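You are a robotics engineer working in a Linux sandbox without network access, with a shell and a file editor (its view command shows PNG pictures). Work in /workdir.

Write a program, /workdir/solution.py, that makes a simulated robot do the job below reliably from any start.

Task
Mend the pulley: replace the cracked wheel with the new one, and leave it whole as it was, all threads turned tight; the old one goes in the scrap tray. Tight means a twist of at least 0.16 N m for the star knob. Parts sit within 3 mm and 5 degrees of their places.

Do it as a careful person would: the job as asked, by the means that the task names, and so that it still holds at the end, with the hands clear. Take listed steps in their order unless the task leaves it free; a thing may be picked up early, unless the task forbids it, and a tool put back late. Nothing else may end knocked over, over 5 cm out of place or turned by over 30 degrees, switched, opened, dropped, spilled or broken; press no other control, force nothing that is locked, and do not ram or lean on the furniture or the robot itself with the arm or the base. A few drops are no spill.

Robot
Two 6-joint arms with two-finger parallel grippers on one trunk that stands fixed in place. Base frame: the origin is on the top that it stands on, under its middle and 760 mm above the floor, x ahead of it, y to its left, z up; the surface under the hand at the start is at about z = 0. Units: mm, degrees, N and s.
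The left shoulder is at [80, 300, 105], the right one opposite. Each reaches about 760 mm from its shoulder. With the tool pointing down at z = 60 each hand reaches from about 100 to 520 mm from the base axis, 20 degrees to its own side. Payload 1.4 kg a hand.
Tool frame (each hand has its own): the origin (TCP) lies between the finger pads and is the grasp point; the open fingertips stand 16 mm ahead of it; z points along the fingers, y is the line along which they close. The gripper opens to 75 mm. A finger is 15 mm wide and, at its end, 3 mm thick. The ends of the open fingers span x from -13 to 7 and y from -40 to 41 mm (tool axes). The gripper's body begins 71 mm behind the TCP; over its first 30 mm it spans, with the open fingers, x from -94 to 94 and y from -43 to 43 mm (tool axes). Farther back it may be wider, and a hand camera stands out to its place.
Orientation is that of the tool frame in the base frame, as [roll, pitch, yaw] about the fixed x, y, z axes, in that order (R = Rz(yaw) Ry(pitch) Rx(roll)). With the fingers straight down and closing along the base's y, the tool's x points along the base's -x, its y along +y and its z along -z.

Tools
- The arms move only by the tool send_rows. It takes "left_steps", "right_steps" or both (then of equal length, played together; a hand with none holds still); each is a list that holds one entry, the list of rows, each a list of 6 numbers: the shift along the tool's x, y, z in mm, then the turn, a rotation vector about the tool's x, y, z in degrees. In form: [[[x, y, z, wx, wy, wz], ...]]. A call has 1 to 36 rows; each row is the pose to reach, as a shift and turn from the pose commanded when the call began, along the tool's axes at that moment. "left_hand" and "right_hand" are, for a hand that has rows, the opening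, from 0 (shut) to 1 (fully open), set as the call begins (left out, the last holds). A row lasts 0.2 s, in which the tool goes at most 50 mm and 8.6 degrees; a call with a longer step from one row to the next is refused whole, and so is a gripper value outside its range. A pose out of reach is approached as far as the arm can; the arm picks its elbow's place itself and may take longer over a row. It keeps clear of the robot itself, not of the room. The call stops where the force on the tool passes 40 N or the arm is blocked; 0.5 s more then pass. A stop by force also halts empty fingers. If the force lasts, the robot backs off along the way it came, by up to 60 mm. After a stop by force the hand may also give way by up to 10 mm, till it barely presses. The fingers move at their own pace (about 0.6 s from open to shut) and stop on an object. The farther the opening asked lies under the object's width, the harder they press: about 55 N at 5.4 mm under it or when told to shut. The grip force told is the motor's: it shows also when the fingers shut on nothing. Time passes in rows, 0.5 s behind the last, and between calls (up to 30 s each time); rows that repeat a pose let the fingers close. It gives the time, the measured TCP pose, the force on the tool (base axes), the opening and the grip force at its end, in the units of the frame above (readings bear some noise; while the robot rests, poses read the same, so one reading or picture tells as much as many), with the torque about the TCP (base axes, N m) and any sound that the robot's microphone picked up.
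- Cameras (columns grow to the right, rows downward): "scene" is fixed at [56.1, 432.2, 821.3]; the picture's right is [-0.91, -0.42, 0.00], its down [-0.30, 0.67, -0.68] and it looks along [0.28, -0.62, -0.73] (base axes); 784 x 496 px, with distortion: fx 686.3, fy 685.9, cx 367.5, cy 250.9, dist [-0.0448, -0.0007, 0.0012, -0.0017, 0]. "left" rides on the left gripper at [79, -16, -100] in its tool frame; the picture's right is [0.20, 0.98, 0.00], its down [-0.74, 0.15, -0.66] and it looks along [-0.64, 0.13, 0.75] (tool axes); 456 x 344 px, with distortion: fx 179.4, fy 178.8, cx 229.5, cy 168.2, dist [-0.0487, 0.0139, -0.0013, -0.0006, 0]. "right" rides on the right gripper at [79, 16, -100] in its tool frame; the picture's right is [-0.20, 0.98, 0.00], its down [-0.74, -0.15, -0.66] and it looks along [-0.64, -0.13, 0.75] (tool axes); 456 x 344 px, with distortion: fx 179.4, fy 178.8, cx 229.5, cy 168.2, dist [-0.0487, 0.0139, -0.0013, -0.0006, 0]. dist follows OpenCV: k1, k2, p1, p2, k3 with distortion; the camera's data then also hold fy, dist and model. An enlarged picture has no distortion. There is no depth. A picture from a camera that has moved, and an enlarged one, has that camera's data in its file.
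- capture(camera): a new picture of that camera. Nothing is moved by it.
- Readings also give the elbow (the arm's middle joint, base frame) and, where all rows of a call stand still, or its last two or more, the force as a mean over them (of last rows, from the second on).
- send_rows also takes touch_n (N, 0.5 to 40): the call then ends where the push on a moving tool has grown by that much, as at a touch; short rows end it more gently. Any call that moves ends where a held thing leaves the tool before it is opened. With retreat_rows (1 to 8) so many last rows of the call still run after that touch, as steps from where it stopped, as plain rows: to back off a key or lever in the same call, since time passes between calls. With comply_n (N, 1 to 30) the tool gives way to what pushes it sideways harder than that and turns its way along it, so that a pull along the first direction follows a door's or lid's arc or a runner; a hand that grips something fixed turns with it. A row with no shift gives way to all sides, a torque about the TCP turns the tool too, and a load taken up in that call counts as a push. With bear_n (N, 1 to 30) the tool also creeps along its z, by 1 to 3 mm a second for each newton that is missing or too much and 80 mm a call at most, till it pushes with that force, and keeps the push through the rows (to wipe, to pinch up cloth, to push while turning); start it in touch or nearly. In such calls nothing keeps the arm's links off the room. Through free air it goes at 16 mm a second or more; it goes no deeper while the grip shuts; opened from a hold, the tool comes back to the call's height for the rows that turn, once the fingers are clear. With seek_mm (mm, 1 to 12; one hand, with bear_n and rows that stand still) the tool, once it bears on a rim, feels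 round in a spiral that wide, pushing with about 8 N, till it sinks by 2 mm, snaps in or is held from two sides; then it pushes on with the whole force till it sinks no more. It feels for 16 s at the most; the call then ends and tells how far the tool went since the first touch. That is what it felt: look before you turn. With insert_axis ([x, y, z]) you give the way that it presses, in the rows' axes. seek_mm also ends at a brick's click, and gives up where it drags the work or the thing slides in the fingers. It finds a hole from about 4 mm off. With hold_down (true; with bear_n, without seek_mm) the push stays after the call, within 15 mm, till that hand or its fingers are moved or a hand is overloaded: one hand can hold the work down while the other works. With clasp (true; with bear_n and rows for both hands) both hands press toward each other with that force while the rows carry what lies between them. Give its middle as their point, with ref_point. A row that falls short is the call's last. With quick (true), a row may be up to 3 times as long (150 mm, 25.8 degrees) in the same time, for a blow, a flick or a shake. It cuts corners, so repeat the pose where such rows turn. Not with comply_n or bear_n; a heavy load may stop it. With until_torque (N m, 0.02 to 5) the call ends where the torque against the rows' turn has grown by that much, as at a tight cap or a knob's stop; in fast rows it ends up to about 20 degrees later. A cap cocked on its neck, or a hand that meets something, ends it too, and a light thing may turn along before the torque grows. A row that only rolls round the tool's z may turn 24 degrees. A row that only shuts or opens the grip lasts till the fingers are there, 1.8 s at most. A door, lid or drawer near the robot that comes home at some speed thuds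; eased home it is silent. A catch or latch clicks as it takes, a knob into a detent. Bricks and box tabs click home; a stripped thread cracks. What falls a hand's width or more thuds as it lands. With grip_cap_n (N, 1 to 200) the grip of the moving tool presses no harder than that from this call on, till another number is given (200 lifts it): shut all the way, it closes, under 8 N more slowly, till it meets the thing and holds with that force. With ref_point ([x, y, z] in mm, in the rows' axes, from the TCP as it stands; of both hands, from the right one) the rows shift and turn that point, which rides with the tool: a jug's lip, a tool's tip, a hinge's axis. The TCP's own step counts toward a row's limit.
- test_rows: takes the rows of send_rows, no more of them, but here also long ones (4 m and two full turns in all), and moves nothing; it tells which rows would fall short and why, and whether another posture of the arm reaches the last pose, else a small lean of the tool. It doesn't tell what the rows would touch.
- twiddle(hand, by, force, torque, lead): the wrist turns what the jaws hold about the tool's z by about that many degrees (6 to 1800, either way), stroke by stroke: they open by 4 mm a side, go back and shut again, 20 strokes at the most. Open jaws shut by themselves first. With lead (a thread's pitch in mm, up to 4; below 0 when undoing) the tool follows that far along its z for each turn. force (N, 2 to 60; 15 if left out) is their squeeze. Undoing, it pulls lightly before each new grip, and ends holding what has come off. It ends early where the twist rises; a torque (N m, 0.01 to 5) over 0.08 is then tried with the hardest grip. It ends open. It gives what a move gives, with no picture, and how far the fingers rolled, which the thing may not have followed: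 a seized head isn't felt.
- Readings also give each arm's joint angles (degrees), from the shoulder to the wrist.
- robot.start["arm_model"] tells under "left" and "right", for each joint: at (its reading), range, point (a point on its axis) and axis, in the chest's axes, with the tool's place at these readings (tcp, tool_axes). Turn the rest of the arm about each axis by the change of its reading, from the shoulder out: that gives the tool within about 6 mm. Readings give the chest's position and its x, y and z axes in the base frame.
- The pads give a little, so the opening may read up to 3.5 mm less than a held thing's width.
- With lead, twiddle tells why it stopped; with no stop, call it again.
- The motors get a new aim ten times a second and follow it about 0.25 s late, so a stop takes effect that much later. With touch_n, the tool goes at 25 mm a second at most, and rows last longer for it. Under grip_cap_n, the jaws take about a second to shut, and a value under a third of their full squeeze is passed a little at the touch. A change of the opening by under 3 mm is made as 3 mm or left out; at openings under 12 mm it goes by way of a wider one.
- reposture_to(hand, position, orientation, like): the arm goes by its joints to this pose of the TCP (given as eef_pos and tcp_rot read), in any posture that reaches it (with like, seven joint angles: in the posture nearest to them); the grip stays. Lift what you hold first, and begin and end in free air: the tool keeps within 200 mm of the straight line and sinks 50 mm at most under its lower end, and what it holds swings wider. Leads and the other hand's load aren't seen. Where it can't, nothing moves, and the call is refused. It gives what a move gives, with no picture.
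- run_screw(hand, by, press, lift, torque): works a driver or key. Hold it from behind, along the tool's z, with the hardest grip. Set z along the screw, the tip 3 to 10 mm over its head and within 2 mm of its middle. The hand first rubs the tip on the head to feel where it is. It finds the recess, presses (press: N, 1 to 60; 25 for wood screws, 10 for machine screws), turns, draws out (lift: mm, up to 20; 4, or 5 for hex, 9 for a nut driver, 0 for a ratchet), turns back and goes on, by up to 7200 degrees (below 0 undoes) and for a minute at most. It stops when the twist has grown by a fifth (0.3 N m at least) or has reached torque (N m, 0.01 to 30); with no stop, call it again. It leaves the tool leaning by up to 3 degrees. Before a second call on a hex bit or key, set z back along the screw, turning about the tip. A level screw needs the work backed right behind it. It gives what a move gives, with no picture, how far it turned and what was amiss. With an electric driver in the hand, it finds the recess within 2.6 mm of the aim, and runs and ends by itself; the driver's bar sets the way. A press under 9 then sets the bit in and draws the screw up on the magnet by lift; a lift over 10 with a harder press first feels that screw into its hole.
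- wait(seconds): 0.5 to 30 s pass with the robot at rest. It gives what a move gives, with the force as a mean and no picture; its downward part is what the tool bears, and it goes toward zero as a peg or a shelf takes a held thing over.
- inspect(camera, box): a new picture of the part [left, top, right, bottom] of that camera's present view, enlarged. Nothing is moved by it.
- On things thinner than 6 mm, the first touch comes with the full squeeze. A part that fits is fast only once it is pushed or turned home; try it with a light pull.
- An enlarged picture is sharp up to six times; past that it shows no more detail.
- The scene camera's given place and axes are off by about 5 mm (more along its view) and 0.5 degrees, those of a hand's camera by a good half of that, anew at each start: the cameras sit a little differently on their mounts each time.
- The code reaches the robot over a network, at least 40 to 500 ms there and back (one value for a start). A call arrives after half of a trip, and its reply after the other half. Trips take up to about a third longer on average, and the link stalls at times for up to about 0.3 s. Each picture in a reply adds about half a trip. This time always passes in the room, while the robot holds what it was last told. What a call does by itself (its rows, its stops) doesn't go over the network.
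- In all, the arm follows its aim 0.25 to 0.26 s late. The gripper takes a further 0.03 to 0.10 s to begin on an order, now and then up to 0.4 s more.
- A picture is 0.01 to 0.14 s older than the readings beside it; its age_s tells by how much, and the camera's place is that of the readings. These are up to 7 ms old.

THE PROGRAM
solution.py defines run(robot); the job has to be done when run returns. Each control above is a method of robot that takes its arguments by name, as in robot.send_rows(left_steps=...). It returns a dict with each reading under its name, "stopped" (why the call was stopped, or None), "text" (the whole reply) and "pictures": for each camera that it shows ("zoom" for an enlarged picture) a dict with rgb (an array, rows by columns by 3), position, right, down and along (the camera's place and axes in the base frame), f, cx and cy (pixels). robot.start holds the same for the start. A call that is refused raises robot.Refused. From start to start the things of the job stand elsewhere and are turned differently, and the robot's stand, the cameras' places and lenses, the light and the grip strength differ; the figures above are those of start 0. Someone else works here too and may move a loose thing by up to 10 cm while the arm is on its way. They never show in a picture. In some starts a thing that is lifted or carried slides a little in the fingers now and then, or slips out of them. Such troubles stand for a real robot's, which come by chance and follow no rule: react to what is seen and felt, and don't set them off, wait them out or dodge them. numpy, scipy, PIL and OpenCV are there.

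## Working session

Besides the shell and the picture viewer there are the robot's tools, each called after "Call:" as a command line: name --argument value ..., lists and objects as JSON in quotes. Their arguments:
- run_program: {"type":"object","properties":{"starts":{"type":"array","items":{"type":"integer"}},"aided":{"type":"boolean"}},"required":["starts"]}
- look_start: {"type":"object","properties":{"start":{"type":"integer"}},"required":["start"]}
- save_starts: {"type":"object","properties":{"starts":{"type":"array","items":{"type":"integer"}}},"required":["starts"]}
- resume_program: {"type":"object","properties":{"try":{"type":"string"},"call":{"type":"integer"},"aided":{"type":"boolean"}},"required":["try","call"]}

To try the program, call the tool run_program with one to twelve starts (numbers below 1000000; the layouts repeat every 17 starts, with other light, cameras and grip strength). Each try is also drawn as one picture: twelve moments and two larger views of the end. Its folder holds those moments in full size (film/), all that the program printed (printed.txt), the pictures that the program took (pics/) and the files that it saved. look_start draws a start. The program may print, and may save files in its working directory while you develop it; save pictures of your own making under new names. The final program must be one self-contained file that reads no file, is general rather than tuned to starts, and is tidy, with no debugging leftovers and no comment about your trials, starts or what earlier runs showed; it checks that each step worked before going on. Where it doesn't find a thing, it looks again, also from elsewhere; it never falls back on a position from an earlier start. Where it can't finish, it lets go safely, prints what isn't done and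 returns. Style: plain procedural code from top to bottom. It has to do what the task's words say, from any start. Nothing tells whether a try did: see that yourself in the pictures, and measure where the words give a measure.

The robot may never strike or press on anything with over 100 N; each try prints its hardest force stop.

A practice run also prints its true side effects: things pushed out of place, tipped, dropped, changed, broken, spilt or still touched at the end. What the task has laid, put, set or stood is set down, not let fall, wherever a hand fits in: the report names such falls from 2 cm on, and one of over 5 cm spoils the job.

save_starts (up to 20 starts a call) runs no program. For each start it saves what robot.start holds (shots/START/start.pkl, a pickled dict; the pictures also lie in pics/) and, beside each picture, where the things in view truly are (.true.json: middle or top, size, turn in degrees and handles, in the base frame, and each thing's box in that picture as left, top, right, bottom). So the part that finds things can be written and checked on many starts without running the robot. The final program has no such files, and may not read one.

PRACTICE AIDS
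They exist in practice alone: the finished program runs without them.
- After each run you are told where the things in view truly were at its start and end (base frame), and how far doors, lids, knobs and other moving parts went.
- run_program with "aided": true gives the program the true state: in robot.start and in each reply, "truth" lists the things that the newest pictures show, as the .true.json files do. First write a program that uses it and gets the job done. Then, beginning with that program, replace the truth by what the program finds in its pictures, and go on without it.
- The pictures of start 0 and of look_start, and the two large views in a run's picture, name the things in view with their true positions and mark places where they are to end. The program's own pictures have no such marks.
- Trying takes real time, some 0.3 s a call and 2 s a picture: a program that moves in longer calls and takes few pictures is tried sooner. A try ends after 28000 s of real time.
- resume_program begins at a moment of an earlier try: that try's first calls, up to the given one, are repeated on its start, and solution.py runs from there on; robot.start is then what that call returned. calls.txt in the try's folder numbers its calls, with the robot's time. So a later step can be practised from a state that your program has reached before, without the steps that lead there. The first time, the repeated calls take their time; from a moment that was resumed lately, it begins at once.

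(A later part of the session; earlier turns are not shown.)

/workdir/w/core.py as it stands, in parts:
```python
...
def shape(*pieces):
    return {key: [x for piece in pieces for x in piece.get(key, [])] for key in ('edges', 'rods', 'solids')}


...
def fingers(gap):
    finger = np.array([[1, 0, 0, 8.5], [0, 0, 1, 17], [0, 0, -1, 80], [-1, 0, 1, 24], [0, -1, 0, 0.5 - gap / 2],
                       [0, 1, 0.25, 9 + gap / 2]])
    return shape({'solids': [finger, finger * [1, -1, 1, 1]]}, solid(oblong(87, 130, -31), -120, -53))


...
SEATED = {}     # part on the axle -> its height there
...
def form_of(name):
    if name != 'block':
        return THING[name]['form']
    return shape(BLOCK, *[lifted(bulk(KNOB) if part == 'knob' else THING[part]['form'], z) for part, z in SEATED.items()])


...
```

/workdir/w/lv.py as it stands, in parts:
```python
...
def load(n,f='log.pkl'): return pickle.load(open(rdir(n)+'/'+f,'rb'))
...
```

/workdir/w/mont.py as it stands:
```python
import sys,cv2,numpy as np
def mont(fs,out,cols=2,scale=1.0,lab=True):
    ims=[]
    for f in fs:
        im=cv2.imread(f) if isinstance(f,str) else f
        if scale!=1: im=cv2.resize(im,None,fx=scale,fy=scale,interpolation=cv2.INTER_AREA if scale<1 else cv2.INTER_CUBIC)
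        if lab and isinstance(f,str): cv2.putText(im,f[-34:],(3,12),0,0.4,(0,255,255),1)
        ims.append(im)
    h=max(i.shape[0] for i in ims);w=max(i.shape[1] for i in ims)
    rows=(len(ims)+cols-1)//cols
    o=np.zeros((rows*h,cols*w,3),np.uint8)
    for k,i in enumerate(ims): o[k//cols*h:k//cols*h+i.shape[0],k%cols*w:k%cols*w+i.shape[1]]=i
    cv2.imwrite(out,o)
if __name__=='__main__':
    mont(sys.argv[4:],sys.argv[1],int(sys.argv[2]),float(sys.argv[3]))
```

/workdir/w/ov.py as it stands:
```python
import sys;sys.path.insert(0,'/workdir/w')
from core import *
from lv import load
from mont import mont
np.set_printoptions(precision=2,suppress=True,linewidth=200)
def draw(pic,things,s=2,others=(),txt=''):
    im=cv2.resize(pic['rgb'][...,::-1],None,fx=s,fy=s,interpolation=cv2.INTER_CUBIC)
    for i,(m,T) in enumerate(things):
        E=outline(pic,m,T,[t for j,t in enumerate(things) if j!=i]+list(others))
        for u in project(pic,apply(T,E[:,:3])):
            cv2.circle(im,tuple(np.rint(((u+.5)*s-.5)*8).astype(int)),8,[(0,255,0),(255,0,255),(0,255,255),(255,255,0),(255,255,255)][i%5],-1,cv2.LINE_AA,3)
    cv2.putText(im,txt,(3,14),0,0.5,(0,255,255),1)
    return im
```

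```bash
cd /workdir; cat w/lv.py w/fv.py; for s in 116 117 118 119 120 121; do echo == $s; awk '/DROP knob/{f=1} f' runs/016_start$s/trace.txt | grep -E "DROP|best_of|examine|MISHAP|find " | tail -14 | cut -c1-190; done
```

```text
import sys,pickle,glob,cv2
sys.path.insert(0,'/workdir/w')
from mont import mont
def rdir(n):
    n=str(n).split(':');return glob.glob(f'/workdir/runs/{int(n[0]):03d}_'+('start'+n[1] if len(n)>1 else '*'))[0]
def load(n,f='log.pkl'): return pickle.load(open(rdir(n)+'/'+f,'rb'))
if __name__=='__main__':
    L=load(sys.argv[1]);idx=[int(i) for i in sys.argv[4].split(',')] if len(sys.argv)>4 else range(len(L))
    ims=[]
    for i in idx:
        im=L[i]['pic']['rgb'][...,::-1].copy();cv2.putText(im,f"{i} {L[i]['cam']} {L[i]['tag']}",(3,14),0,0.5,(0,255,255),1);ims.append(im)
    mont(ims,'/workdir/w/a.png',int(sys.argv[2]),float(sys.argv[3]));print(len(L))
# fv.py RUN cols scale idx,.. : logged fits drawn on their pictures
from ov import *
import core
L=load(sys.argv[1]);ims=[]
for i in [int(i) for i in sys.argv[4].split(',')]:
    l=L[i];pic=l['pic'];th=[];txt=f"{i} {l['cam']} "
    for n,T,q,g,S in l['fits']:
        core.SEATED.clear();core.SEATED.update(S);th.append((form_of(n),T));txt+=f'{n} {q:.2f} '
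    o=[(fingers(l['now'][l['cam']+'_finger_gap']),pic['tool'])] if 'tool' in pic else []
    ims.append(draw(pic,th,2 if pic['rgb'].shape[1]<500 else 1,o,txt))
mont(ims,'/workdir/w/a.png',int(sys.argv[2]),float(sys.argv[3]))
== 116
 178  475.4    best_of knob [44] 0.50 [ 232.9 182.7 5.4 -156.1 57.1] 0.49 [ 233. 182.7 5.4 -156.2 57.1] 0.48 [247.4 123.9 14.8 139.2 33.2]
 180  482.9    best_of knob [44, 45] 0.39 [200.4 31.6 92.6 91. 38.4] 0.39 [259. 70.1 63.8 66. 39.4] 0.38 [197.2 67.1 67. 92.7 38.6]
 184  496.6    best_of knob [47] 0.50 [ 214.6 177.4 32.6 -174.8 67. 73.3] 0.47 [209.1 139.3 36. 13. 82.1] 0.47 [ 232.5 173.6 15.5 -170.3 73.9]
 186  505.8    best_of knob [47, 48] 0.33 [225.3 160.7 -0.5 121.8 13.8] 0.33 [212.9 217.3 100.2 152.2 59.8] 0.32 [ 230.9 174.1 18.2 -167.5 74. ]
 189  513.3    best_of knob [50] 0.58 [ 229.8 177.3 15.9 -147.5 54.7] 0.57 [ 230.4 177. 15.1 -150.4 54.2] 0.53 [188.4 180.1 78.3 33. 61.8 47.1]
 191  520.3    best_of knob [50, 51] 0.44 [ 230.3 177.1 15.2 -151.9 54.8] 0.43 [ 230.4 177. 15.3 -151.9 54.9] 0.43 [ 230.4 177. 15.3 -151.9 54.9]
 196  533.5    best_of knob [54] 0.00 [214.3 182.9 43.9 -5.6 10.5] 0.00 [246. 144.4 -19.5 98.9 68.1 -2.7] 0.00 [241.6 163.1 24.4 76.3 68. 13.7]
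 203  549.4    best_of knob [57] 0.00 [ 549.6 -106.8 34.1 12.2 15.3] 0.00 [ 624.8 -155.9 23.1 -56.9 76.2 -86.7] 0.00 [534.9 -86.2 35.5 8.4 33.9]
 204  549.4    best_of knob [58] 0.66 [677. -9.7 33.5 12.6 12.5] 0.66 [661. -5.6 40.5 129.7 14.5] 0.65 [669.6 -8.5 36.7 131.2 14.9]
 206  563.7    best_of knob [58, 59] 0.59 [667.1 -7.6 37.8 130.8 14.8] 0.59 [662.1 -6. 40. 129.9 14.6] 0.59 [662.5 -6.1 39.8 130. 14.5]
 208  570.4    best_of knob [60] 0.36 [614.8 158.1 26.9 -0.5 7.7] 0.00 [680.6 157.8 -15.9 -45.8 47.4] 0.00 [679.2 162.1 -0.9 -44.6 65.2]
 220  596.0    best_of knob [65] 0.53 [ 505.4 -139.6 45.3 6.3 38.8] 0.50 [ 537.1 -145.6 76.1 -146.6 83. ] 0.50 [ 551.1 -115.1 44. -178.6 52.8]
 222  603.8    best_of knob [65, 66] 0.38 [ 502. -144.2 48.4 35.8 38.8] 0.38 [ 502. -144.2 48.4 35.8 38.8] 0.35 [ 555.6 -113.2 43.1 -179. 57.8]
 224  612.3    best_of knob [67] 0.00 [ 409.1 -195.2 18.3 -8.9 14.6] 0.00 [ 402.9 -181.6 8.2 91.4 65.6] 0.00 [ 416.1 -224.8 80.9 -153.4 55.5 -38. ]
== 117
 210  504.0  find knob
 216  514.4    best_of knob [57] 0.57 [ 95.7 118.7 20.7 -159.2 88.8] 0.44 [ 95.5 118.4 -0.5 -95.3 37.9] 0.39 [ 111.4 103.7 9. -161.1 36.6]
 218  522.9    best_of knob [57, 58] 0.40 [ 95.2 121.1 18.4 -160. 88.9] 0.40 [ 95.2 121.1 18.4 -160. 88.9] 0.34 [ 109.4 111. 0.1 -161.5 35.3]
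 224  538.2    best_of knob [61] 0.86 [ 100.9 111. 26.3 -154.8 -0.4 -1.4] 0.47 [101.8 102.4 15.8 55.2 79.9] 0.47 [ 97.9 121.2 30.2 -154.5 0.5 12.3]
 226  546.6    best_of knob [61, 62] 0.55 [ 101. 109. 24.9 -154.9 0.2 0.8] 0.55 [ 101. 109. 24.9 -154.9 0.2 0.8] 0.34 [103.2 114.7 21.5 -96.1 16.3 -3.6]
 232  562.1    best_of knob [65] 0.63 [ 98.6 118.2 20.1 -123.2 85.1] 0.63 [ 98.6 118. 20.3 -122.7 85.2] 0.56 [ 98.4 102.4 -0. -95.4 6.2]
 234  568.9    best_of knob [65, 66] 0.39 [ 98.6 102.3 29.1 84.5 27.3 1.8] 0.38 [ 100.1 124.4 16.1 -123.9 87.4] 0.38 [ 100.1 124.4 16.1 -123.9 87.4]
 237  578.0    best_of knob [68] 0.61 [427.1 -94.6 94.4 -41.8 35.3] 0.59 [430.7 -89.5 78.4 -1.3 35.3] 0.57 [469.7 -84.9 63.9 0.9 35.3]
 239  584.1    best_of knob [68, 69] 0.38 [432.4 -91.6 90.5 -38. 35.2] 0.38 [432.4 -91.6 90.5 -38. 35.2] 0.38 [542.8 -59.6 11.5 20.7 35.4]
 243  595.2    best_of knob [71] 0.25 [651.8 184.4 25.9 39.7 70.3 -15.8] 0.00 [642.5 192.6 20.5 -1.7 8.1] 0.00 [673.5 196.8 17.4 -39.6 30. -23.9]
 249  610.2    best_of knob [74] 0.58 [ 216.1 -298.5 83.8 -7.6 86.7 85.7] 0.37 [ 234.7 -287.6 18.4 163.8 85.3 -85.5] 0.00 [ 214.1 -263.1 43.9 18.1 10.2]
 251  618.4    best_of knob [74, 75] 0.24 [ 233.1 -287.3 22.7 153.1 87.2 -75. ] 0.00 [ 215.2 -298.2 86.1 -4.9 87.8 83. ] 0.00 [ 215.7 -264.6 35.6 14.4 12.3]
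 258  635.4    best_of knob [78] 0.56 [ 450.3 -135.5 72.8 -7.5 40.8] 0.52 [ 481.5 -107.9 59.1 -17.7 40.8] 0.41 [ 533.6 -95.3 70.4 -179.7 74.7]
 260  642.8    best_of knob [78, 79] 0.46 [ 447.3 -136.9 74.5 15.7 47.7] 0.46 [ 447.3 -136.9 74.5 15.7 47.7] 0.41 [ 483.6 -104.7 54.1 -3.6 49.6]
== 118
 178  452.3    best_of knob [41] 0.90 [295.8 14.4 26.4 5. -0.5 0.5] 0.51 [288.6 23.3 0.1 9.1 6.5] 0.33 [244.8 59.2 68.1 -63.5 56.5 14.8]
 180  459.7    best_of knob [41, 42] 0.59 [295.6 16.6 25. 5.2 -0. 0.9] 0.59 [295.6 16.6 25. 5.2 -0. 0.9] 0.36 [288.6 22.9 -4.2 6.8 3.4]
 183  468.9    best_of knob [44] 0.47 [290.6 23.7 23.3 8.3 10.8 -22.1] 0.34 [279.5 49.4 83.3 112.5 47.4 34.6] 0.31 [253.5 56.1 72.5 7.6 64.6]
 186  476.3    best_of knob [46] 0.36 [263.6 50.4 34.3 123.8 46.2] 0.19 [213.8 81.6 85.1 -34.9 89.5] 0.00 [269.7 59.7 30.9 3.5 9.7]
 190  485.4    best_of knob [48] 0.00 [238.7 -30.3 32. -4.1 11.7] 0.00 [266.4 4.9 2.1 -23.5 72. ] 0.00 [267.2 9. 7.1 -23.5 72. ]
 197  496.4    best_of knob [51] 0.50 [ 503.3 -140.3 13.7 49. 33.2] 0.42 [ 476.5 -147. 30.6 36.1 28.2] 0.41 [ 527.6 -130.6 29.3 -7.4 28.6]
 199  504.6    best_of knob [51, 52] 0.33 [ 462.5 -186.6 58.4 -4.4 53.9] 0.32 [ 473.2 -149.6 32.7 51.5 32.3] 0.28 [ 523.6 -131. 30.6 -8.9 23.6]
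 203  516.2    best_of knob [54] 0.63 [634.9 -28. 30.7 129.6 17.5] 0.62 [634.6 -27.9 30.8 129.2 17.4] 0.60 [630.1 -26.1 32.9 130.2 17.2]
 205  522.5    best_of knob [54, 55] 0.53 [631.3 -26.5 32.4 9. 17.3] 0.53 [631.3 -26.4 32.4 128.5 16.9] 0.53 [631.3 -26.3 32.4 128.5 16.9]
 207  530.5    best_of knob [56] 0.32 [551.5 143.4 39.8 8.5 24.3] 0.00 [610.1 156.4 4.9 -67. 55.9] 0.00 [ 664.9 164.5 -9.5 -176.5 88.9]
 208  530.5    best_of knob [57] 0.00 [665.7 95.9 29.2 0.3 0.8] 0.00 [726.6 91.7 -3.8 -99.4 83.3] 0.00 [721.3 62.8 -3.2 81.3 83. 1.3]
 211  538.5    best_of knob [59] 0.28 [558.1 134.5 25.7 0.6 11.5] 0.00 [ 615.1 134.1 28.1 -128.7 72. -0. ] 0.00 [590.1 103.9 5.8 43.2 68.3]
 215  547.2    best_of knob [61] 0.62 [ 431. -175.8 71.7 -22.6 42.8] 0.60 [ 431.1 -176.3 71.6 -14.6 42.8] 0.51 [ 547.6 -113.6 56.2 -125.8 29.6 -12.3]
 217  554.0    best_of knob [61, 62] 0.43 [ 539.8 -117.9 62.1 -114.8 25.4 -20. ] 0.41 [ 427.5 -179.4 75.3 -30.8 42.8] 0.39 [ 429.4 -179. 73.9 -28. 41.6]
== 119
 150  380.0    DROP knob [ 276.9 -36.9 115.2 -102.9 1.1]
 156  392.5   MISHAP the knob slipped out of the fingers
 156  392.5  find knob
 162  403.2    best_of knob [38] 0.81 [ 273.5 -39.2 81.8 -160. 0.5] 0.55 [ 296.5 -34.1 75.2 -150.1 44.6] 0.53 [ 292. -35.5 79.7 -149.9 44. ]
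 164  408.7    best_of knob [38, 39] 0.45 [ 276.6 -38.3 78.9 -159.8 1.9] 0.45 [ 276.6 -38.3 78.9 -159.8 1.9] 0.44 [276.5 -38.4 78.9 -99.8 1.7]
 168  422.9    best_of knob [41] 0.55 [273.3 -37.7 85.4 144. 22.7] 0.53 [281.5 -26.9 60.1 -62. 40.1] 0.49 [ 314.4 -116.7 37.9 142.1 55.4]
 170  428.7    best_of knob [41, 42] 0.38 [ 250.1 -147.5 27. 90.4 58.1] 0.36 [273.8 -86.7 65.3 53.8 58.2] 0.36 [273.4 -86.9 65.2 53.8 58.3]
 179  445.8    best_of knob [47] 0.30 [634.4 5.9 69.1 -43.4 55.6 -4.9] 0.29 [712.1 -15.4 18. 7.7 7. ] 0.00 [ 808.5 -41.7 -9.8 -103. 56.2]
 193  472.6    best_of knob [53] 0.60 [ 467.4 -269.2 74.8 17. 36.5] 0.59 [ 463.6 -253.7 91.1 -1. 36.5] 0.55 [ 504.7 -257.1 60.6 11.2 36.5]
 195  478.6    best_of knob [53, 54] 0.41 [ 501.4 -257.1 63.2 20. 36.6] 0.40 [ 465.9 -253.7 89.4 4.3 36.5] 0.38 [ 461.6 -268.8 79.1 12. 36.1]
== 120
 175  513.0    best_of knob [38, 39] 0.51 [295.5 58.9 26.1 4. -0.6 0.4] 0.50 [295.5 58.9 26.1 4. -0.6 0.4] 0.50 [295.5 58.9 26.1 4. -0.6 0.4]
 178  521.2    best_of knob [41] 0.90 [296.5 59.8 26.7 4.3 -0.5 0.4] 0.90 [296.5 59.8 26.7 4.3 -0.5 0.4] 0.42 [ 254.1 92.9 38.2 -112.4 10.4]
 180  529.7    best_of knob [41, 42] 0.55 [292. 61.7 25. 3.7 -0.2 1.2] 0.54 [295.6 60.3 27.8 4.3 -0.7 0.5] 0.53 [295.6 60.3 27.8 4.2 -0.7 0.5]
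 183  538.6    best_of knob [44] 0.51 [283.1 111.8 30.5 -38. 81.1] 0.41 [267.2 76.6 33.2 -3.5 19.8] 0.39 [267.2 76.5 33.1 -3.4 19.7]
 185  546.9    best_of knob [44, 45] 0.54 [292.2 62.7 24.2 4.3 0.3 0.9] 0.53 [292.2 62.7 24.2 4.4 0.5 0.8] 0.42 [287.8 112.2 33.4 -47.8 81.2]
 187  556.1    best_of knob [46] 0.54 [ 383. -142.7 54.1 131.4 60.8] 0.00 [ 413.1 -183.5 22.3 -6.1 9.8] 0.00 [ 454.4 -202.9 -1.2 -55.6 89.8]
 189  563.1    best_of knob [46, 47] 0.14 [ 406.4 -171.5 27.5 -5.5 14.8] 0.00 [ 384.4 -144. 52.3 126.2 60.3] 0.00 [ 458.1 -208.5 -5.4 -84.6 87. ]
 196  586.0    best_of knob [50] 0.93 [295.3 62.6 22.5 4.3 -0.7 1.1] 0.93 [295.3 62.6 22.5 4.4 -0.7 1.1] 0.47 [216.7 138.3 64.5 -81.7 52.6]
 198  595.0    best_of knob [50, 51] 0.59 [ 305.2 179.4 101.5 -114.1 54.2] 0.58 [293.2 62.3 24.1 4. 0.1 1.1] 0.58 [293.2 62.3 24.1 4. 0.1 1.1]
 205  611.9    best_of knob [54] 0.88 [292.1 62.6 20.6 4.2 -0.8 1.6] 0.87 [292.1 62.6 20.6 4.2 -0.8 1.6] 0.63 [ 213. 174.2 91.3 -121.7 54.6]
 207  621.4    best_of knob [54, 55] 0.59 [ 205.4 180.1 99.5 -124. 54.7] 0.55 [292.4 62.1 19.9 4. -0.8 1.3] 0.54 [292.4 62.2 20. 4.1 -0.8 1.4]
 210  630.0    best_of knob [57] 0.35 [709.8 58.5 29.9 -3.4 17. ] 0.00 [779.6 31.6 7.9 147.4 89.3 -61.4] 0.00 [808.1 49. -18. -82.3 72.9 -29.8]
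 214  642.4    best_of knob [59] 0.59 [ 446. -222.9 79.5 -34.2 40.9] 0.54 [ 469.9 -224.4 133.9 -172.7 35.4 -8.1] 0.53 [ 522.5 -208.7 96.9 178.1 36.2 -3.1]
 216  651.1    best_of knob [59, 60] 0.39 [ 474.7 -223.5 130.5 -177.3 35.9 -5.4] 0.34 [ 517.9 -209. 100.2 149.3 33.8 13.7] 0.32 [ 513.9 -212.9 102.9 171.6 36.1 0.8]
== 121
 638 1422.8    best_of knob [126] 0.59 [ 204.4 -32.9 88.4 -132.6 30.4] 0.57 [ 205.1 -32.9 88.3 -137.4 30.1] 0.47 [ 273.6 -173.2 57.6 153.2 39.7 10.8]
 640 1430.2    best_of knob [126, 127] 0.35 [ 204.6 -103.9 60.4 -82.2 29.1] 0.30 [ 269.6 -161.9 62.3 147.7 39.5 14.1] 0.29 [ 223. -69.9 80.9 -107. 32.5]
 643 1439.3    best_of knob [129] 0.45 [ 487.3 172. 106. -106.4 66.7 -26.9] 0.41 [ 548.4 117. 93.9 -129. 60.9 -8.2] 0.38 [ 555. 136. 67.5 -101.4 66.8 -30.5]
 646 1446.4    best_of knob [131] 0.66 [668.8 -73. 23.3 126.8 20.5] 0.65 [671. -72.4 22.4 9.9 17.8] 0.63 [671.5 -72.7 22.2 128.5 17.9]
 648 1455.0    best_of knob [131, 132] 0.58 [671.3 -72.6 22.3 128.5 17.8] 0.58 [671.4 -72.7 22.2 128.4 17.8] 0.58 [671.3 -72.6 22.3 128.5 17.8]
 650 1461.2    best_of knob [133] 0.72 [731.9 39.2 11.8 127.5 36. ] 0.70 [732. 39.2 11.7 127.6 36. ] 0.67 [690.6 50.5 30.5 7.9 15.2]
 652 1467.8    best_of knob [133, 134] 0.50 [699.6 47.1 26.1 3.8 14.8] 0.50 [711.9 32.6 36.6 85.8 79. ] 0.48 [734.6 38.4 10.5 127.3 35.9]
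 658 1482.2    best_of knob [137] 0.60 [ 306.2 -312.1 25.3 136.5 65.7 -31. ] 0.60 [ 298.1 -312.4 29.1 115. 69.4 -11.1] 0.00 [ 294. -287. 24.2 -2.8 6.2]
 660 1490.4    best_of knob [137, 138] 0.42 [ 298.8 -313.6 25.7 127.2 67.8 -21.7] 0.36 [ 307. -312.2 23.9 135.3 67.3 -28.8] 0.36 [ 307. -312.2 23.9 135.3 67.3 -28.8]
 662 1499.4    best_of knob [139] 0.00 [ 265. -287.1 28.8 2.9 4.1] 0.00 [ 308.4 -314.3 16.1 116.2 69.1 -13.2] 0.00 [ 294.9 -299.9 19.2 -62.9 69.4]
 663 1499.4    best_of knob [140] 0.58 [ 381.7 -208.5 82.6 22.3 28.3] 0.56 [ 486. -160.6 70.4 -174.5 63.2] 0.56 [ 486.1 -160.5 70.3 -174.6 63.3]
 665 1513.6    best_of knob [140, 141] 0.38 [ 487. -159.7 70.3 -174.2 65.1] 0.38 [ 487. -159.7 70.3 -174. 65.2] 0.38 [ 484.4 -161.4 85. -114. 74.5 -45. ]
 668 1523.7    best_of knob [143] 0.68 [ 442.7 -197. 71.9 -33.6 40.6] 0.64 [ 445.6 -194.4 69.3 -30.3 40.6] 0.57 [ 480. -170.9 51.6 6.7 40.6]
 670 1532.3    best_of knob [143, 144] 0.47 [ 445.6 -193.4 69.1 -19.8 40.5] 0.47 [ 445.6 -193.4 69.1 -19.8 40.5] 0.45 [ 445.8 -193.5 69. -16.4 40.5]
```

```bash
cd /workdir/w; cat > pv.py <<'E'
# pv.py cols scale RUN:start/idx,idx ... : logged fits of several tries
from ov import *
import core
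ims=[]
for arg in sys.argv[3:]:
  run,idx=arg.split('/');L=load(run)
  for i in map(int,idx.split(',')):
    l=L[i];pic=l['pic'];th=[];txt=f"{run} {i} {l['cam']} "
    for n,T,q,g,S in l['fits']:
        core.SEATED.clear();core.SEATED.update(S);th.append((form_of(n),T));txt+=f'{n} {q:.2f} '
    o=[(fingers(l['now'][l['cam']+'_finger_gap']),pic['tool'])] if 'tool' in pic else []
    im=draw(pic,th,2 if pic['rgb'].shape[1]<500 else 1,o,'');cv2.putText(im,txt,(3,24),0,0.9,(0,255,255),2);ims.append(im)
mont(ims,'/workdir/w/a.png',int(sys.argv[1]),float(sys.argv[2]))
E
grep -E "best_of" ../runs/016_start121/trace.txt | awk '$1>610 && $1<640' | cut -c1-150; grep -n "DROP knob" ../runs/016_start121/trace.txt; python3 pv.py 4 0.42 16:116/44,45,50,51 16:117/57,58,61,62 16:118/41,42 16:119/38,39 16:120/41,42,50,51
```

```text
 616 1348.1    best_of knob [114] 0.40 [286.2 211.4 4.8 150.4 40.7] 0.40 [286. 211.4 5. 150.3 40.6] 0.39 [286. 211.4 5. 150.3 40.6]
 620 1361.0    best_of knob [116] 0.54 [ 273.5 222.2 2.2 -151.7 19. ] 0.52 [273.2 221.8 2.5 -89. 18.9] 0.52 [273.2 221.8 2.5 -89. 18.9]
 622 1369.0    best_of knob [116, 117] 0.44 [ 274.8 224.9 0.3 -151.9 19.5] 0.44 [ 274.8 224.9 0.3 -151.9 19.5] 0.44 [274.7 224.9 0.3 -89.1 19.6]
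 626 1383.5    best_of knob [119] 0.42 [289.5 210.1 5.7 150.7 46. ] 0.41 [289.5 210.1 5.5 150.7 45.8] 0.41 [289.6 210.1 5.5 150.7 45.9]
 629 1392.5    best_of knob [121] 0.57 [278.7 214.1 6.1 148.9 26.5] 0.57 [278.7 214.1 6.2 148.9 26.5] 0.56 [278.6 214.1 6.1 148.9 26.5]
 631 1401.6    best_of knob [121, 122] 0.54 [269.1 217.8 3.3 -30.9 1.3] 0.40 [279.9 214.7 4.9 149.6 27.4] 0.39 [279.9 214.7 4.9 149.6 27.3]
 638 1422.8    best_of knob [126] 0.59 [ 204.4 -32.9 88.4 -132.6 30.4] 0.57 [ 205.1 -32.9 88.3 -137.4 30.1] 0.47 [ 273.6 -173.2 57.6 153.2 39.7 10.8]
271: 145  408.4    DROP knob [ 293.2 59.5 115.1 -123.6 0.8]
1093: 609 1332.1    DROP knob [269. 213.9 31.6 29. 0.2]
```

View /workdir/w/a.png

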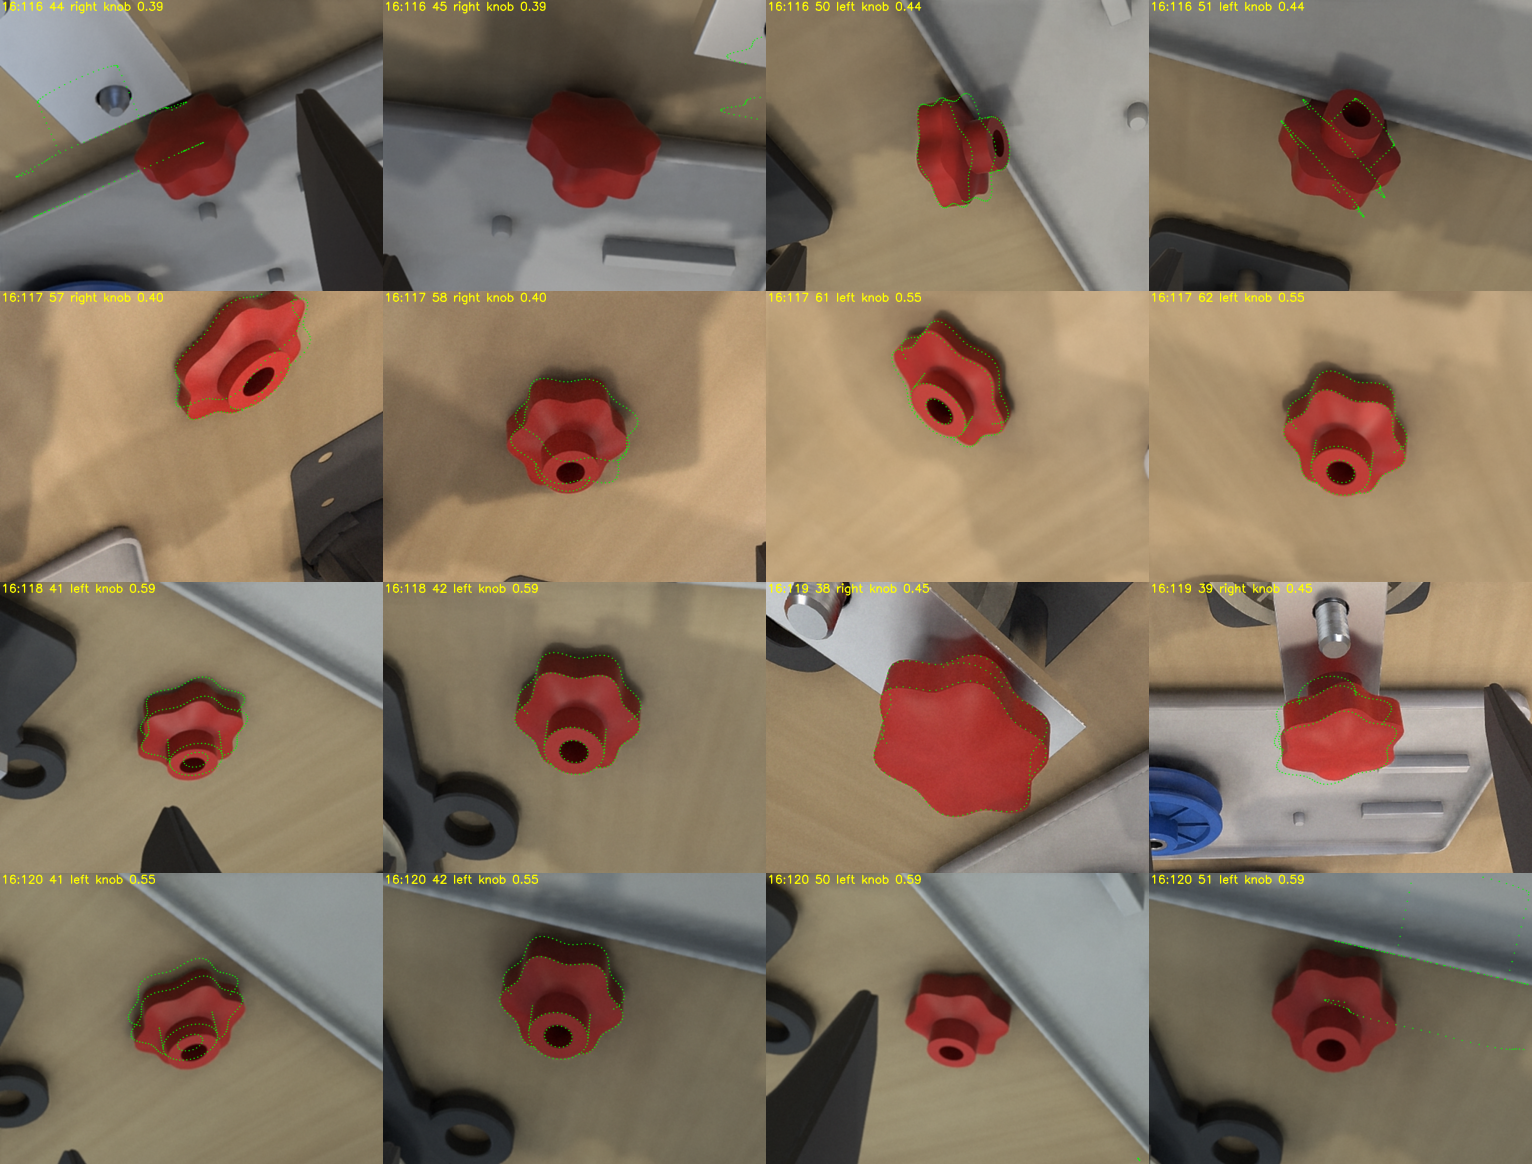

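```bash
cd /workdir; for s in 122 125; do echo == $s; awk '/DROP knob/{f=1} f' runs/016_start$s/trace.txt | grep -vE "^ *[0-9]+ +[0-9.]+ +(\. |travel|fit #.* 0\.[0-4])" | head -48 | cut -c1-150; done; echo == 126; awk '/DROP spacer/{f=1} f' runs/016_start126/trace.txt | grep -E "DROP|examine|MISHAP|best_of.*, " | head -24 | cut -c1-130
```

```text
== 122
 153  376.6    DROP knob [290.8 35.2 112.6 -79.5 0.6]
 156  384.0   MISHAP the knob slipped out of the fingers
 156  384.0  find knob
 159  387.1      not painted knob
 159  387.1      not painted knob
 159  387.1      not painted knob
 159  387.1      not painted knob
 159  387.1    best_of knob [35] 0.62 [424.5 139.4 21.2 -7.5 35.7] 0.61 [382.2 154.3 35.1 18.8 38.2] 0.60 [423.5 139.3 21.9 -9.6 36. ]
 161  394.6      not painted knob
 161  394.6      not painted knob
 161  394.6      not painted knob
 161  394.6      not painted knob
 161  394.6      not painted knob
 161  394.6      not painted knob
 161  394.6      not painted knob
 161  394.6      not painted knob
 161  394.6      not painted knob
 161  394.6      not painted knob
 161  394.6      not painted knob
 161  394.6      not painted knob
 161  394.6      not painted knob
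 161  394.6      not painted knob
 161  394.6      not painted knob
 161  394.6    best_of knob [35, 36] 0.60 [402.7 206.4 78.7 -78.5 54.5] 0.53 [338.6 156.2 80.3 50.3 36. ] 0.50 [428.8 141.9 18. 25.2 55.4]
 163  402.8      not painted knob
 163  402.8      not painted knob
 163  402.8      not painted knob
 163  402.8      not painted knob
 163  402.8      not painted knob
 163  402.8      not painted knob
 163  402.8      not painted knob
 163  402.8      not painted knob
 163  402.8      not painted knob
 163  402.8      not painted knob
 163  402.8      not painted knob
 163  402.8      not painted knob
 163  402.8      not painted knob
 163  402.8    best_of knob [37] 0.65 [ 264.8 -14. 87.2 -113.4 43.1] 0.25 [ 338.8 -134.6 27.4 8.4 5.1] 0.00 [ 387.7 -216. -28.2 -5.6 47.7]
 165  409.4      not painted knob
 165  409.4      not painted knob
 165  409.4      not painted knob
 165  409.4      not painted knob
 165  409.4      not painted knob
 165  409.4      not painted knob
 165  409.4      not painted knob
 165  409.4      not painted knob
 165  409.4      not painted knob
 165  409.4      not painted knob
== 125
 147  412.1    DROP knob [ 241.9 66.8 114.6 -129.9 0.6]
 150  420.2   MISHAP the knob slipped out of the fingers
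 150  420.2  find knob
 153  423.2      not painted knob
 153  423.2      not painted knob
 153  423.2      not painted knob
 153  423.2      not painted knob
 153  423.2      not painted knob
 153  423.2    best_of knob [35] 0.85 [177.3 89.3 28.3 1.5 -0.7 0.6] 0.49 [172.7 99.5 28.1 3.3 10.3 -25.4] 0.47 [171.7 90.9 89.4 149.1 57.1 5.7]
 155  431.2      not painted knob
 155  431.2      not painted knob
 155  431.2      not painted knob
 155  431.2      not painted knob
 155  431.2      not painted knob
 155  431.2      not painted knob
 155  431.2      not painted knob
 155  431.2      not painted knob
 155  431.2      not painted knob
 155  431.2      not painted knob
 155  431.2      not painted knob
 155  431.2      not painted knob
 155  431.2      not painted knob
 155  431.2      not painted knob
 155  431.2      not painted knob
 155  431.2      not painted knob
 155  431.2    best_of knob [35, 36] 0.67 [177.2 89.4 27.7 1.6 -0.5 0.2] 0.67 [177.2 89.4 27.7 1.6 -0.5 0.2] 0.67 [177.2 89.4 27.7 1.6 -0.5 0.2]
 155  431.2   => examine left knob [165.1 109.2 31. 0. 0. ] [177.2 89.4 27.7 1.6 -0.5 0.2]
 155  431.2  take left knob
 155  431.2   => grasp left knob (27.64, [176.7 90.1 20.3 -58.2 19.6 -0.3])
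 155  431.2   reach_for left knob [176.7 90.1 20.3 -58.2 19.6 -0.3]
 157  440.5    fit #37 left knob 0.90 [174.7 88.8 28.7 1.5 -0.4 0.7] d [-2.5 -0.5 0.9 0.5 -0.1 -0.1]
 157  440.5    close_in left [174.2 89.7 21.2 -58.2 19.6 -0.3]
 162  450.0    => close_in 0.55
 163  452.3   draw_up left 12
 168  459.9   => draw_up True
 168  459.9  set_down left knob parts tray
 170  467.9   fit #38 left parts tray 0.94 [313.6 232.8 -3.3 -84.1 1.5] d [ 1.8 1.3 -2.3 -0.7 1.7 -0.3]
 171  467.9   close_in left [307.8 298.3 37.9 83.1 -45. 0.2]
 176  477.2   => close_in -0.53
 176  477.2   lower left 8.47
 184  489.1   => lower 0.26
 185  490.5   release left knob {} [309.4 301.5 32. 161.5 -26.9 64.7]
 187  495.4  MISHAP the knob is not upright yet
 187  495.4  find knob
 188  495.4    !! ['left hand out of reach, approached as far as the arm can: row 3 (row 3: joint 4 at its end (1 is at the shoulder); short by 8.0 mm
 190  496.9    !! ['left hand out of reach, approached as far as the arm can: row 1 (row 1: joint 4 at its end (1 is at the shoulder); short by 7.0 mm
 191  498.6      not painted knob
 191  498.6      not painted knob
== 126
 262  651.2    DROP spacer [177.9 6.4 114.3 -87.9 0.7]
 265  658.4   MISHAP the spacer slipped out of the fingers
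 270  668.2    best_of spacer [53, 54] 0.47 [139. 59.5 40.8 -40.6 66.9] 0.46 [128.8 2.7 6.3 179.7 85.5 3.4] 0.36 [131. 1.1 19. 139
 274  681.3    best_of spacer [55, 56] 0.51 [294.3 37.1 12.4 -86.1 42.6 3.2] 0.46 [293.1 33.5 13.5 -63.8 22.2 6.1] 0.46 [293.1 33.
 281  702.8    best_of spacer [59, 60] 0.46 [295.3 26.6 10.7 69.1 38.5 6.8] 0.44 [295.4 26.5 10.8 99.4 37.4 -11.9] 0.44 [295.4 26.
 288  723.8    best_of spacer [63, 64] 0.50 [294.3 36.8 12.2 -84.3 41. 2.7] 0.47 [294.6 37.3 13. -90.1 38.7 -8.9] 0.42 [ 294.5 50.
 293  737.0    best_of spacer [66, 67] 0.55 [294.4 33.2 14.6 29.8 8.3 4.6] 0.51 [294.7 37.3 12.4 -81.7 41.3 3.5] 0.50 [294.7 37.3 
 297  749.6    best_of spacer [68, 69] 0.74 [492. 80.6 55.5 -53.3 36.5] 0.71 [493.1 84.2 56.8 -63.2 36.4] 0.60 [499.3 83.7 53.3 -2
 297  749.6   => examine left spacer [528.7 71.3 39. 0. 0. ] [492. 80.6 55.5 -53.3 36.5]
 299  758.5   MISHAP the spacer is not where it was
 305  765.9    best_of spacer [72, 73] 0.87 [521.8 82.2 47.1 -47.7 50.1] 0.87 [521.8 82.2 47.1 -47.7 50.1] 0.86 [522. 82.1 46.9 -4
 305  765.9   => examine left spacer [532.9 73.5 39. 0. 0. ] [521.8 82.2 47.1 -47.7 50.1]
 318  793.8  MISHAP the spacer is not under the fingers
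 324  801.0    best_of spacer [76, 77] 0.87 [528. 81.4 41.7 -28.4 52.3] 0.87 [528. 81.4 41.7 -28.4 52.3] 0.86 [528.6 82.9 42.1 -38
 324  801.0   => examine left spacer [534.9 74.3 39. 0. 0. ] [528. 81.4 41.7 -28.4 52.3]
 333  821.5  MISHAP the spacer is not under the fingers
 339  836.6    best_of spacer [81, 82] 0.68 [461.8 -12.5 64.3 -16.6 53.2] 0.00 [454. -42.6 47.6 -19. 32.7] 0.00 [466.9 -35.2 46.4 
 339  836.6   => examine left spacer [477.9 -40.7 39. 0. 0. ] [461.8 -12.5 64.3 -16.6 53.2]
 341  847.4   MISHAP the spacer is not where it was
 348  868.7    best_of spacer [86, 87] 0.42 [ 485. -107.2 17.9 0.2 36.4] 0.40 [ 465.7 -108.8 70.3 172.8 63.3 -0.8] 0.38 [ 428.9 -1
 352  883.9    best_of spacer [88, 89] 0.51 [294.6 22. 16. 54.1 31.4 14.6] 0.50 [294.5 21.5 16.4 108.8 35.9 -19.6] 0.50 [294.5 21.
 362  912.0    best_of spacer [94, 95] 0.50 [597.1 60.9 18.2 130.8 36.6 3.2] 0.48 [520.3 105.8 50.9 -56.9 39.4] 0.48 [520.3 105.8 
 367  926.3    best_of spacer [97, 98] 0.52 [294. 33.4 15.3 47.4 9.8 2.9] 0.51 [294.4 37.5 13.1 -79.3 40.9 1.3] 0.51 [294.6 35.7 1
 371  940.1    best_of spacer [99, 100] 0.78 [495.9 83.2 56.9 -54. 36.9] 0.77 [495.6 83.7 57.4 -57.4 36.9] 0.48 [616.4 54.4 11.8 1
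```

```bash
cd /workdir; for s in 122 125; do echo == $s; awk '/DROP knob/{f=1} f' runs/016_start$s/trace.txt | grep -E "DROP|examine|MISHAP|best_of.*, |grasp|!!|release|close_in l" | head -16 | cut -c1-140; done; cd w; python3 pv.py 4 0.42 16:126/53,54,55,56,59,60,72,73 16:122/35,36,37,38 16:125/35,37,39,41
```

```text
== 122
 153  376.6    DROP knob [290.8 35.2 112.6 -79.5 0.6]
 156  384.0   MISHAP the knob slipped out of the fingers
 161  394.6    best_of knob [35, 36] 0.60 [402.7 206.4 78.7 -78.5 54.5] 0.53 [338.6 156.2 80.3 50.3 36. ] 0.50 [428.8 141.9 18. 25.2 55.4]
 165  409.4    best_of knob [37, 38] 0.44 [256.4 -9.1 93.1 -96.8 34.9] 0.40 [ 258.5 -12.6 90. -113.7 36.7] 0.40 [ 258.5 -12.6 90. -113.7 36.
 171  430.2    best_of knob [40, 41] 0.41 [448.6 117.2 33.7 117.3 46.5 24.1] 0.41 [448.6 117.1 33.7 116.6 46.4 24.6] 0.41 [448.6 117.1 33.7 
 177  450.1    best_of knob [43, 44] 0.57 [431.5 135.8 11.2 -52.4 58.5] 0.56 [430.7 136. 12.5 -35.7 58.6] 0.56 [430.7 136. 12.4 -36.2 58.6]
 191  484.0    best_of knob [51, 52] 0.34 [ 619.4 -154.2 33. 133.3 73.5 2.4] 0.34 [ 619.4 -154.2 33. 133.3 73.5 2.4] 0.31 [ 563.3 -102.3 32.
 195  496.8    best_of knob [53, 54] 0.57 [649.1 18.8 38.2 14.8 16.6] 0.57 [649.1 18.8 38.2 14.8 16.6] 0.57 [650.7 18.4 37.5 134.6 16.5]
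 199  509.1    best_of knob [55, 56] 0.57 [424.3 134.7 20.9 -48.2 58.1] 0.57 [424.3 134.7 20.9 -48.2 58.1] 0.57 [424.4 134.7 20.8 -47.9 58.1
 203  525.2    best_of knob [57, 58] 0.66 [570.3 194. 10.7 -7.1 37.5] 0.62 [575.8 201.4 8.8 -44.2 38.9] 0.60 [577.5 195.2 5.5 10.9 38.9]
 203  525.2   => examine left knob [578. 184.5 31. 0. 0. ] [570.3 194. 10.7 -7.1 37.5]
 203  525.2   => grasp left knob (4.33, [580.5 189.4 31.6 -25.3 22.5 -0.4])
 204  525.2     !! ['stops so far: 1, the hardest at 40 N', 'stopped in row 9 (left hand): the force on the tool passed its limit at 40 N (t
 205  532.8     !! ['stops so far: 1, the hardest at 40 N']
 205  534.0    MISHAP the left hand was stopped on its way
 205  534.0   => grasp left knob (4.33, [580.5 189.4 31.6 -25.3 22.5 -0.4])
== 125
 147  412.1    DROP knob [ 241.9 66.8 114.6 -129.9 0.6]
 150  420.2   MISHAP the knob slipped out of the fingers
 155  431.2    best_of knob [35, 36] 0.67 [177.2 89.4 27.7 1.6 -0.5 0.2] 0.67 [177.2 89.4 27.7 1.6 -0.5 0.2] 0.67 [177.2 89.4 27.7 1.6 -0.5 
 155  431.2   => examine left knob [165.1 109.2 31. 0. 0. ] [177.2 89.4 27.7 1.6 -0.5 0.2]
 155  431.2   => grasp left knob (27.64, [176.7 90.1 20.3 -58.2 19.6 -0.3])
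 157  440.5    close_in left [174.2 89.7 21.2 -58.2 19.6 -0.3]
 171  467.9   close_in left [307.8 298.3 37.9 83.1 -45. 0.2]
 185  490.5   release left knob {} [309.4 301.5 32. 161.5 -26.9 64.7]
 187  495.4  MISHAP the knob is not upright yet
 188  495.4    !! ['left hand out of reach, approached as far as the arm can: row 3 (row 3: joint 4 at its end (1 is at the shoulder); short
 190  496.9    !! ['left hand out of reach, approached as far as the arm can: row 1 (row 1: joint 4 at its end (1 is at the shoulder); short
 192  498.6     !! ['left hand out of reach, approached as far as the arm can: row 1 (row 1: joint 4 at its end (1 is at the shoulder); shor
 193  504.6    best_of knob [41, 42] 0.81 [307.3 284.4 31.8 2.3 -13.2 -3.2] 0.81 [307.3 284.4 31.8 63.4 -9.3 9.9] 0.81 [307.3 284.4 31.8 63.
 193  504.6   => examine left knob [306.9 288.2 31. 0. 0. ] [307.3 284.4 31.8 2.3 -13.2 -3.2]
 193  504.6   => grasp left knob (21.99, [ 300.9 280.4 19. -136.9 -28.1 -8. ])
 194  504.6     !! ['left hand out of reach, approached as far as the arm can: row 10 (row 10: joint 6 at its end (1 is at the shoulder); sh
```

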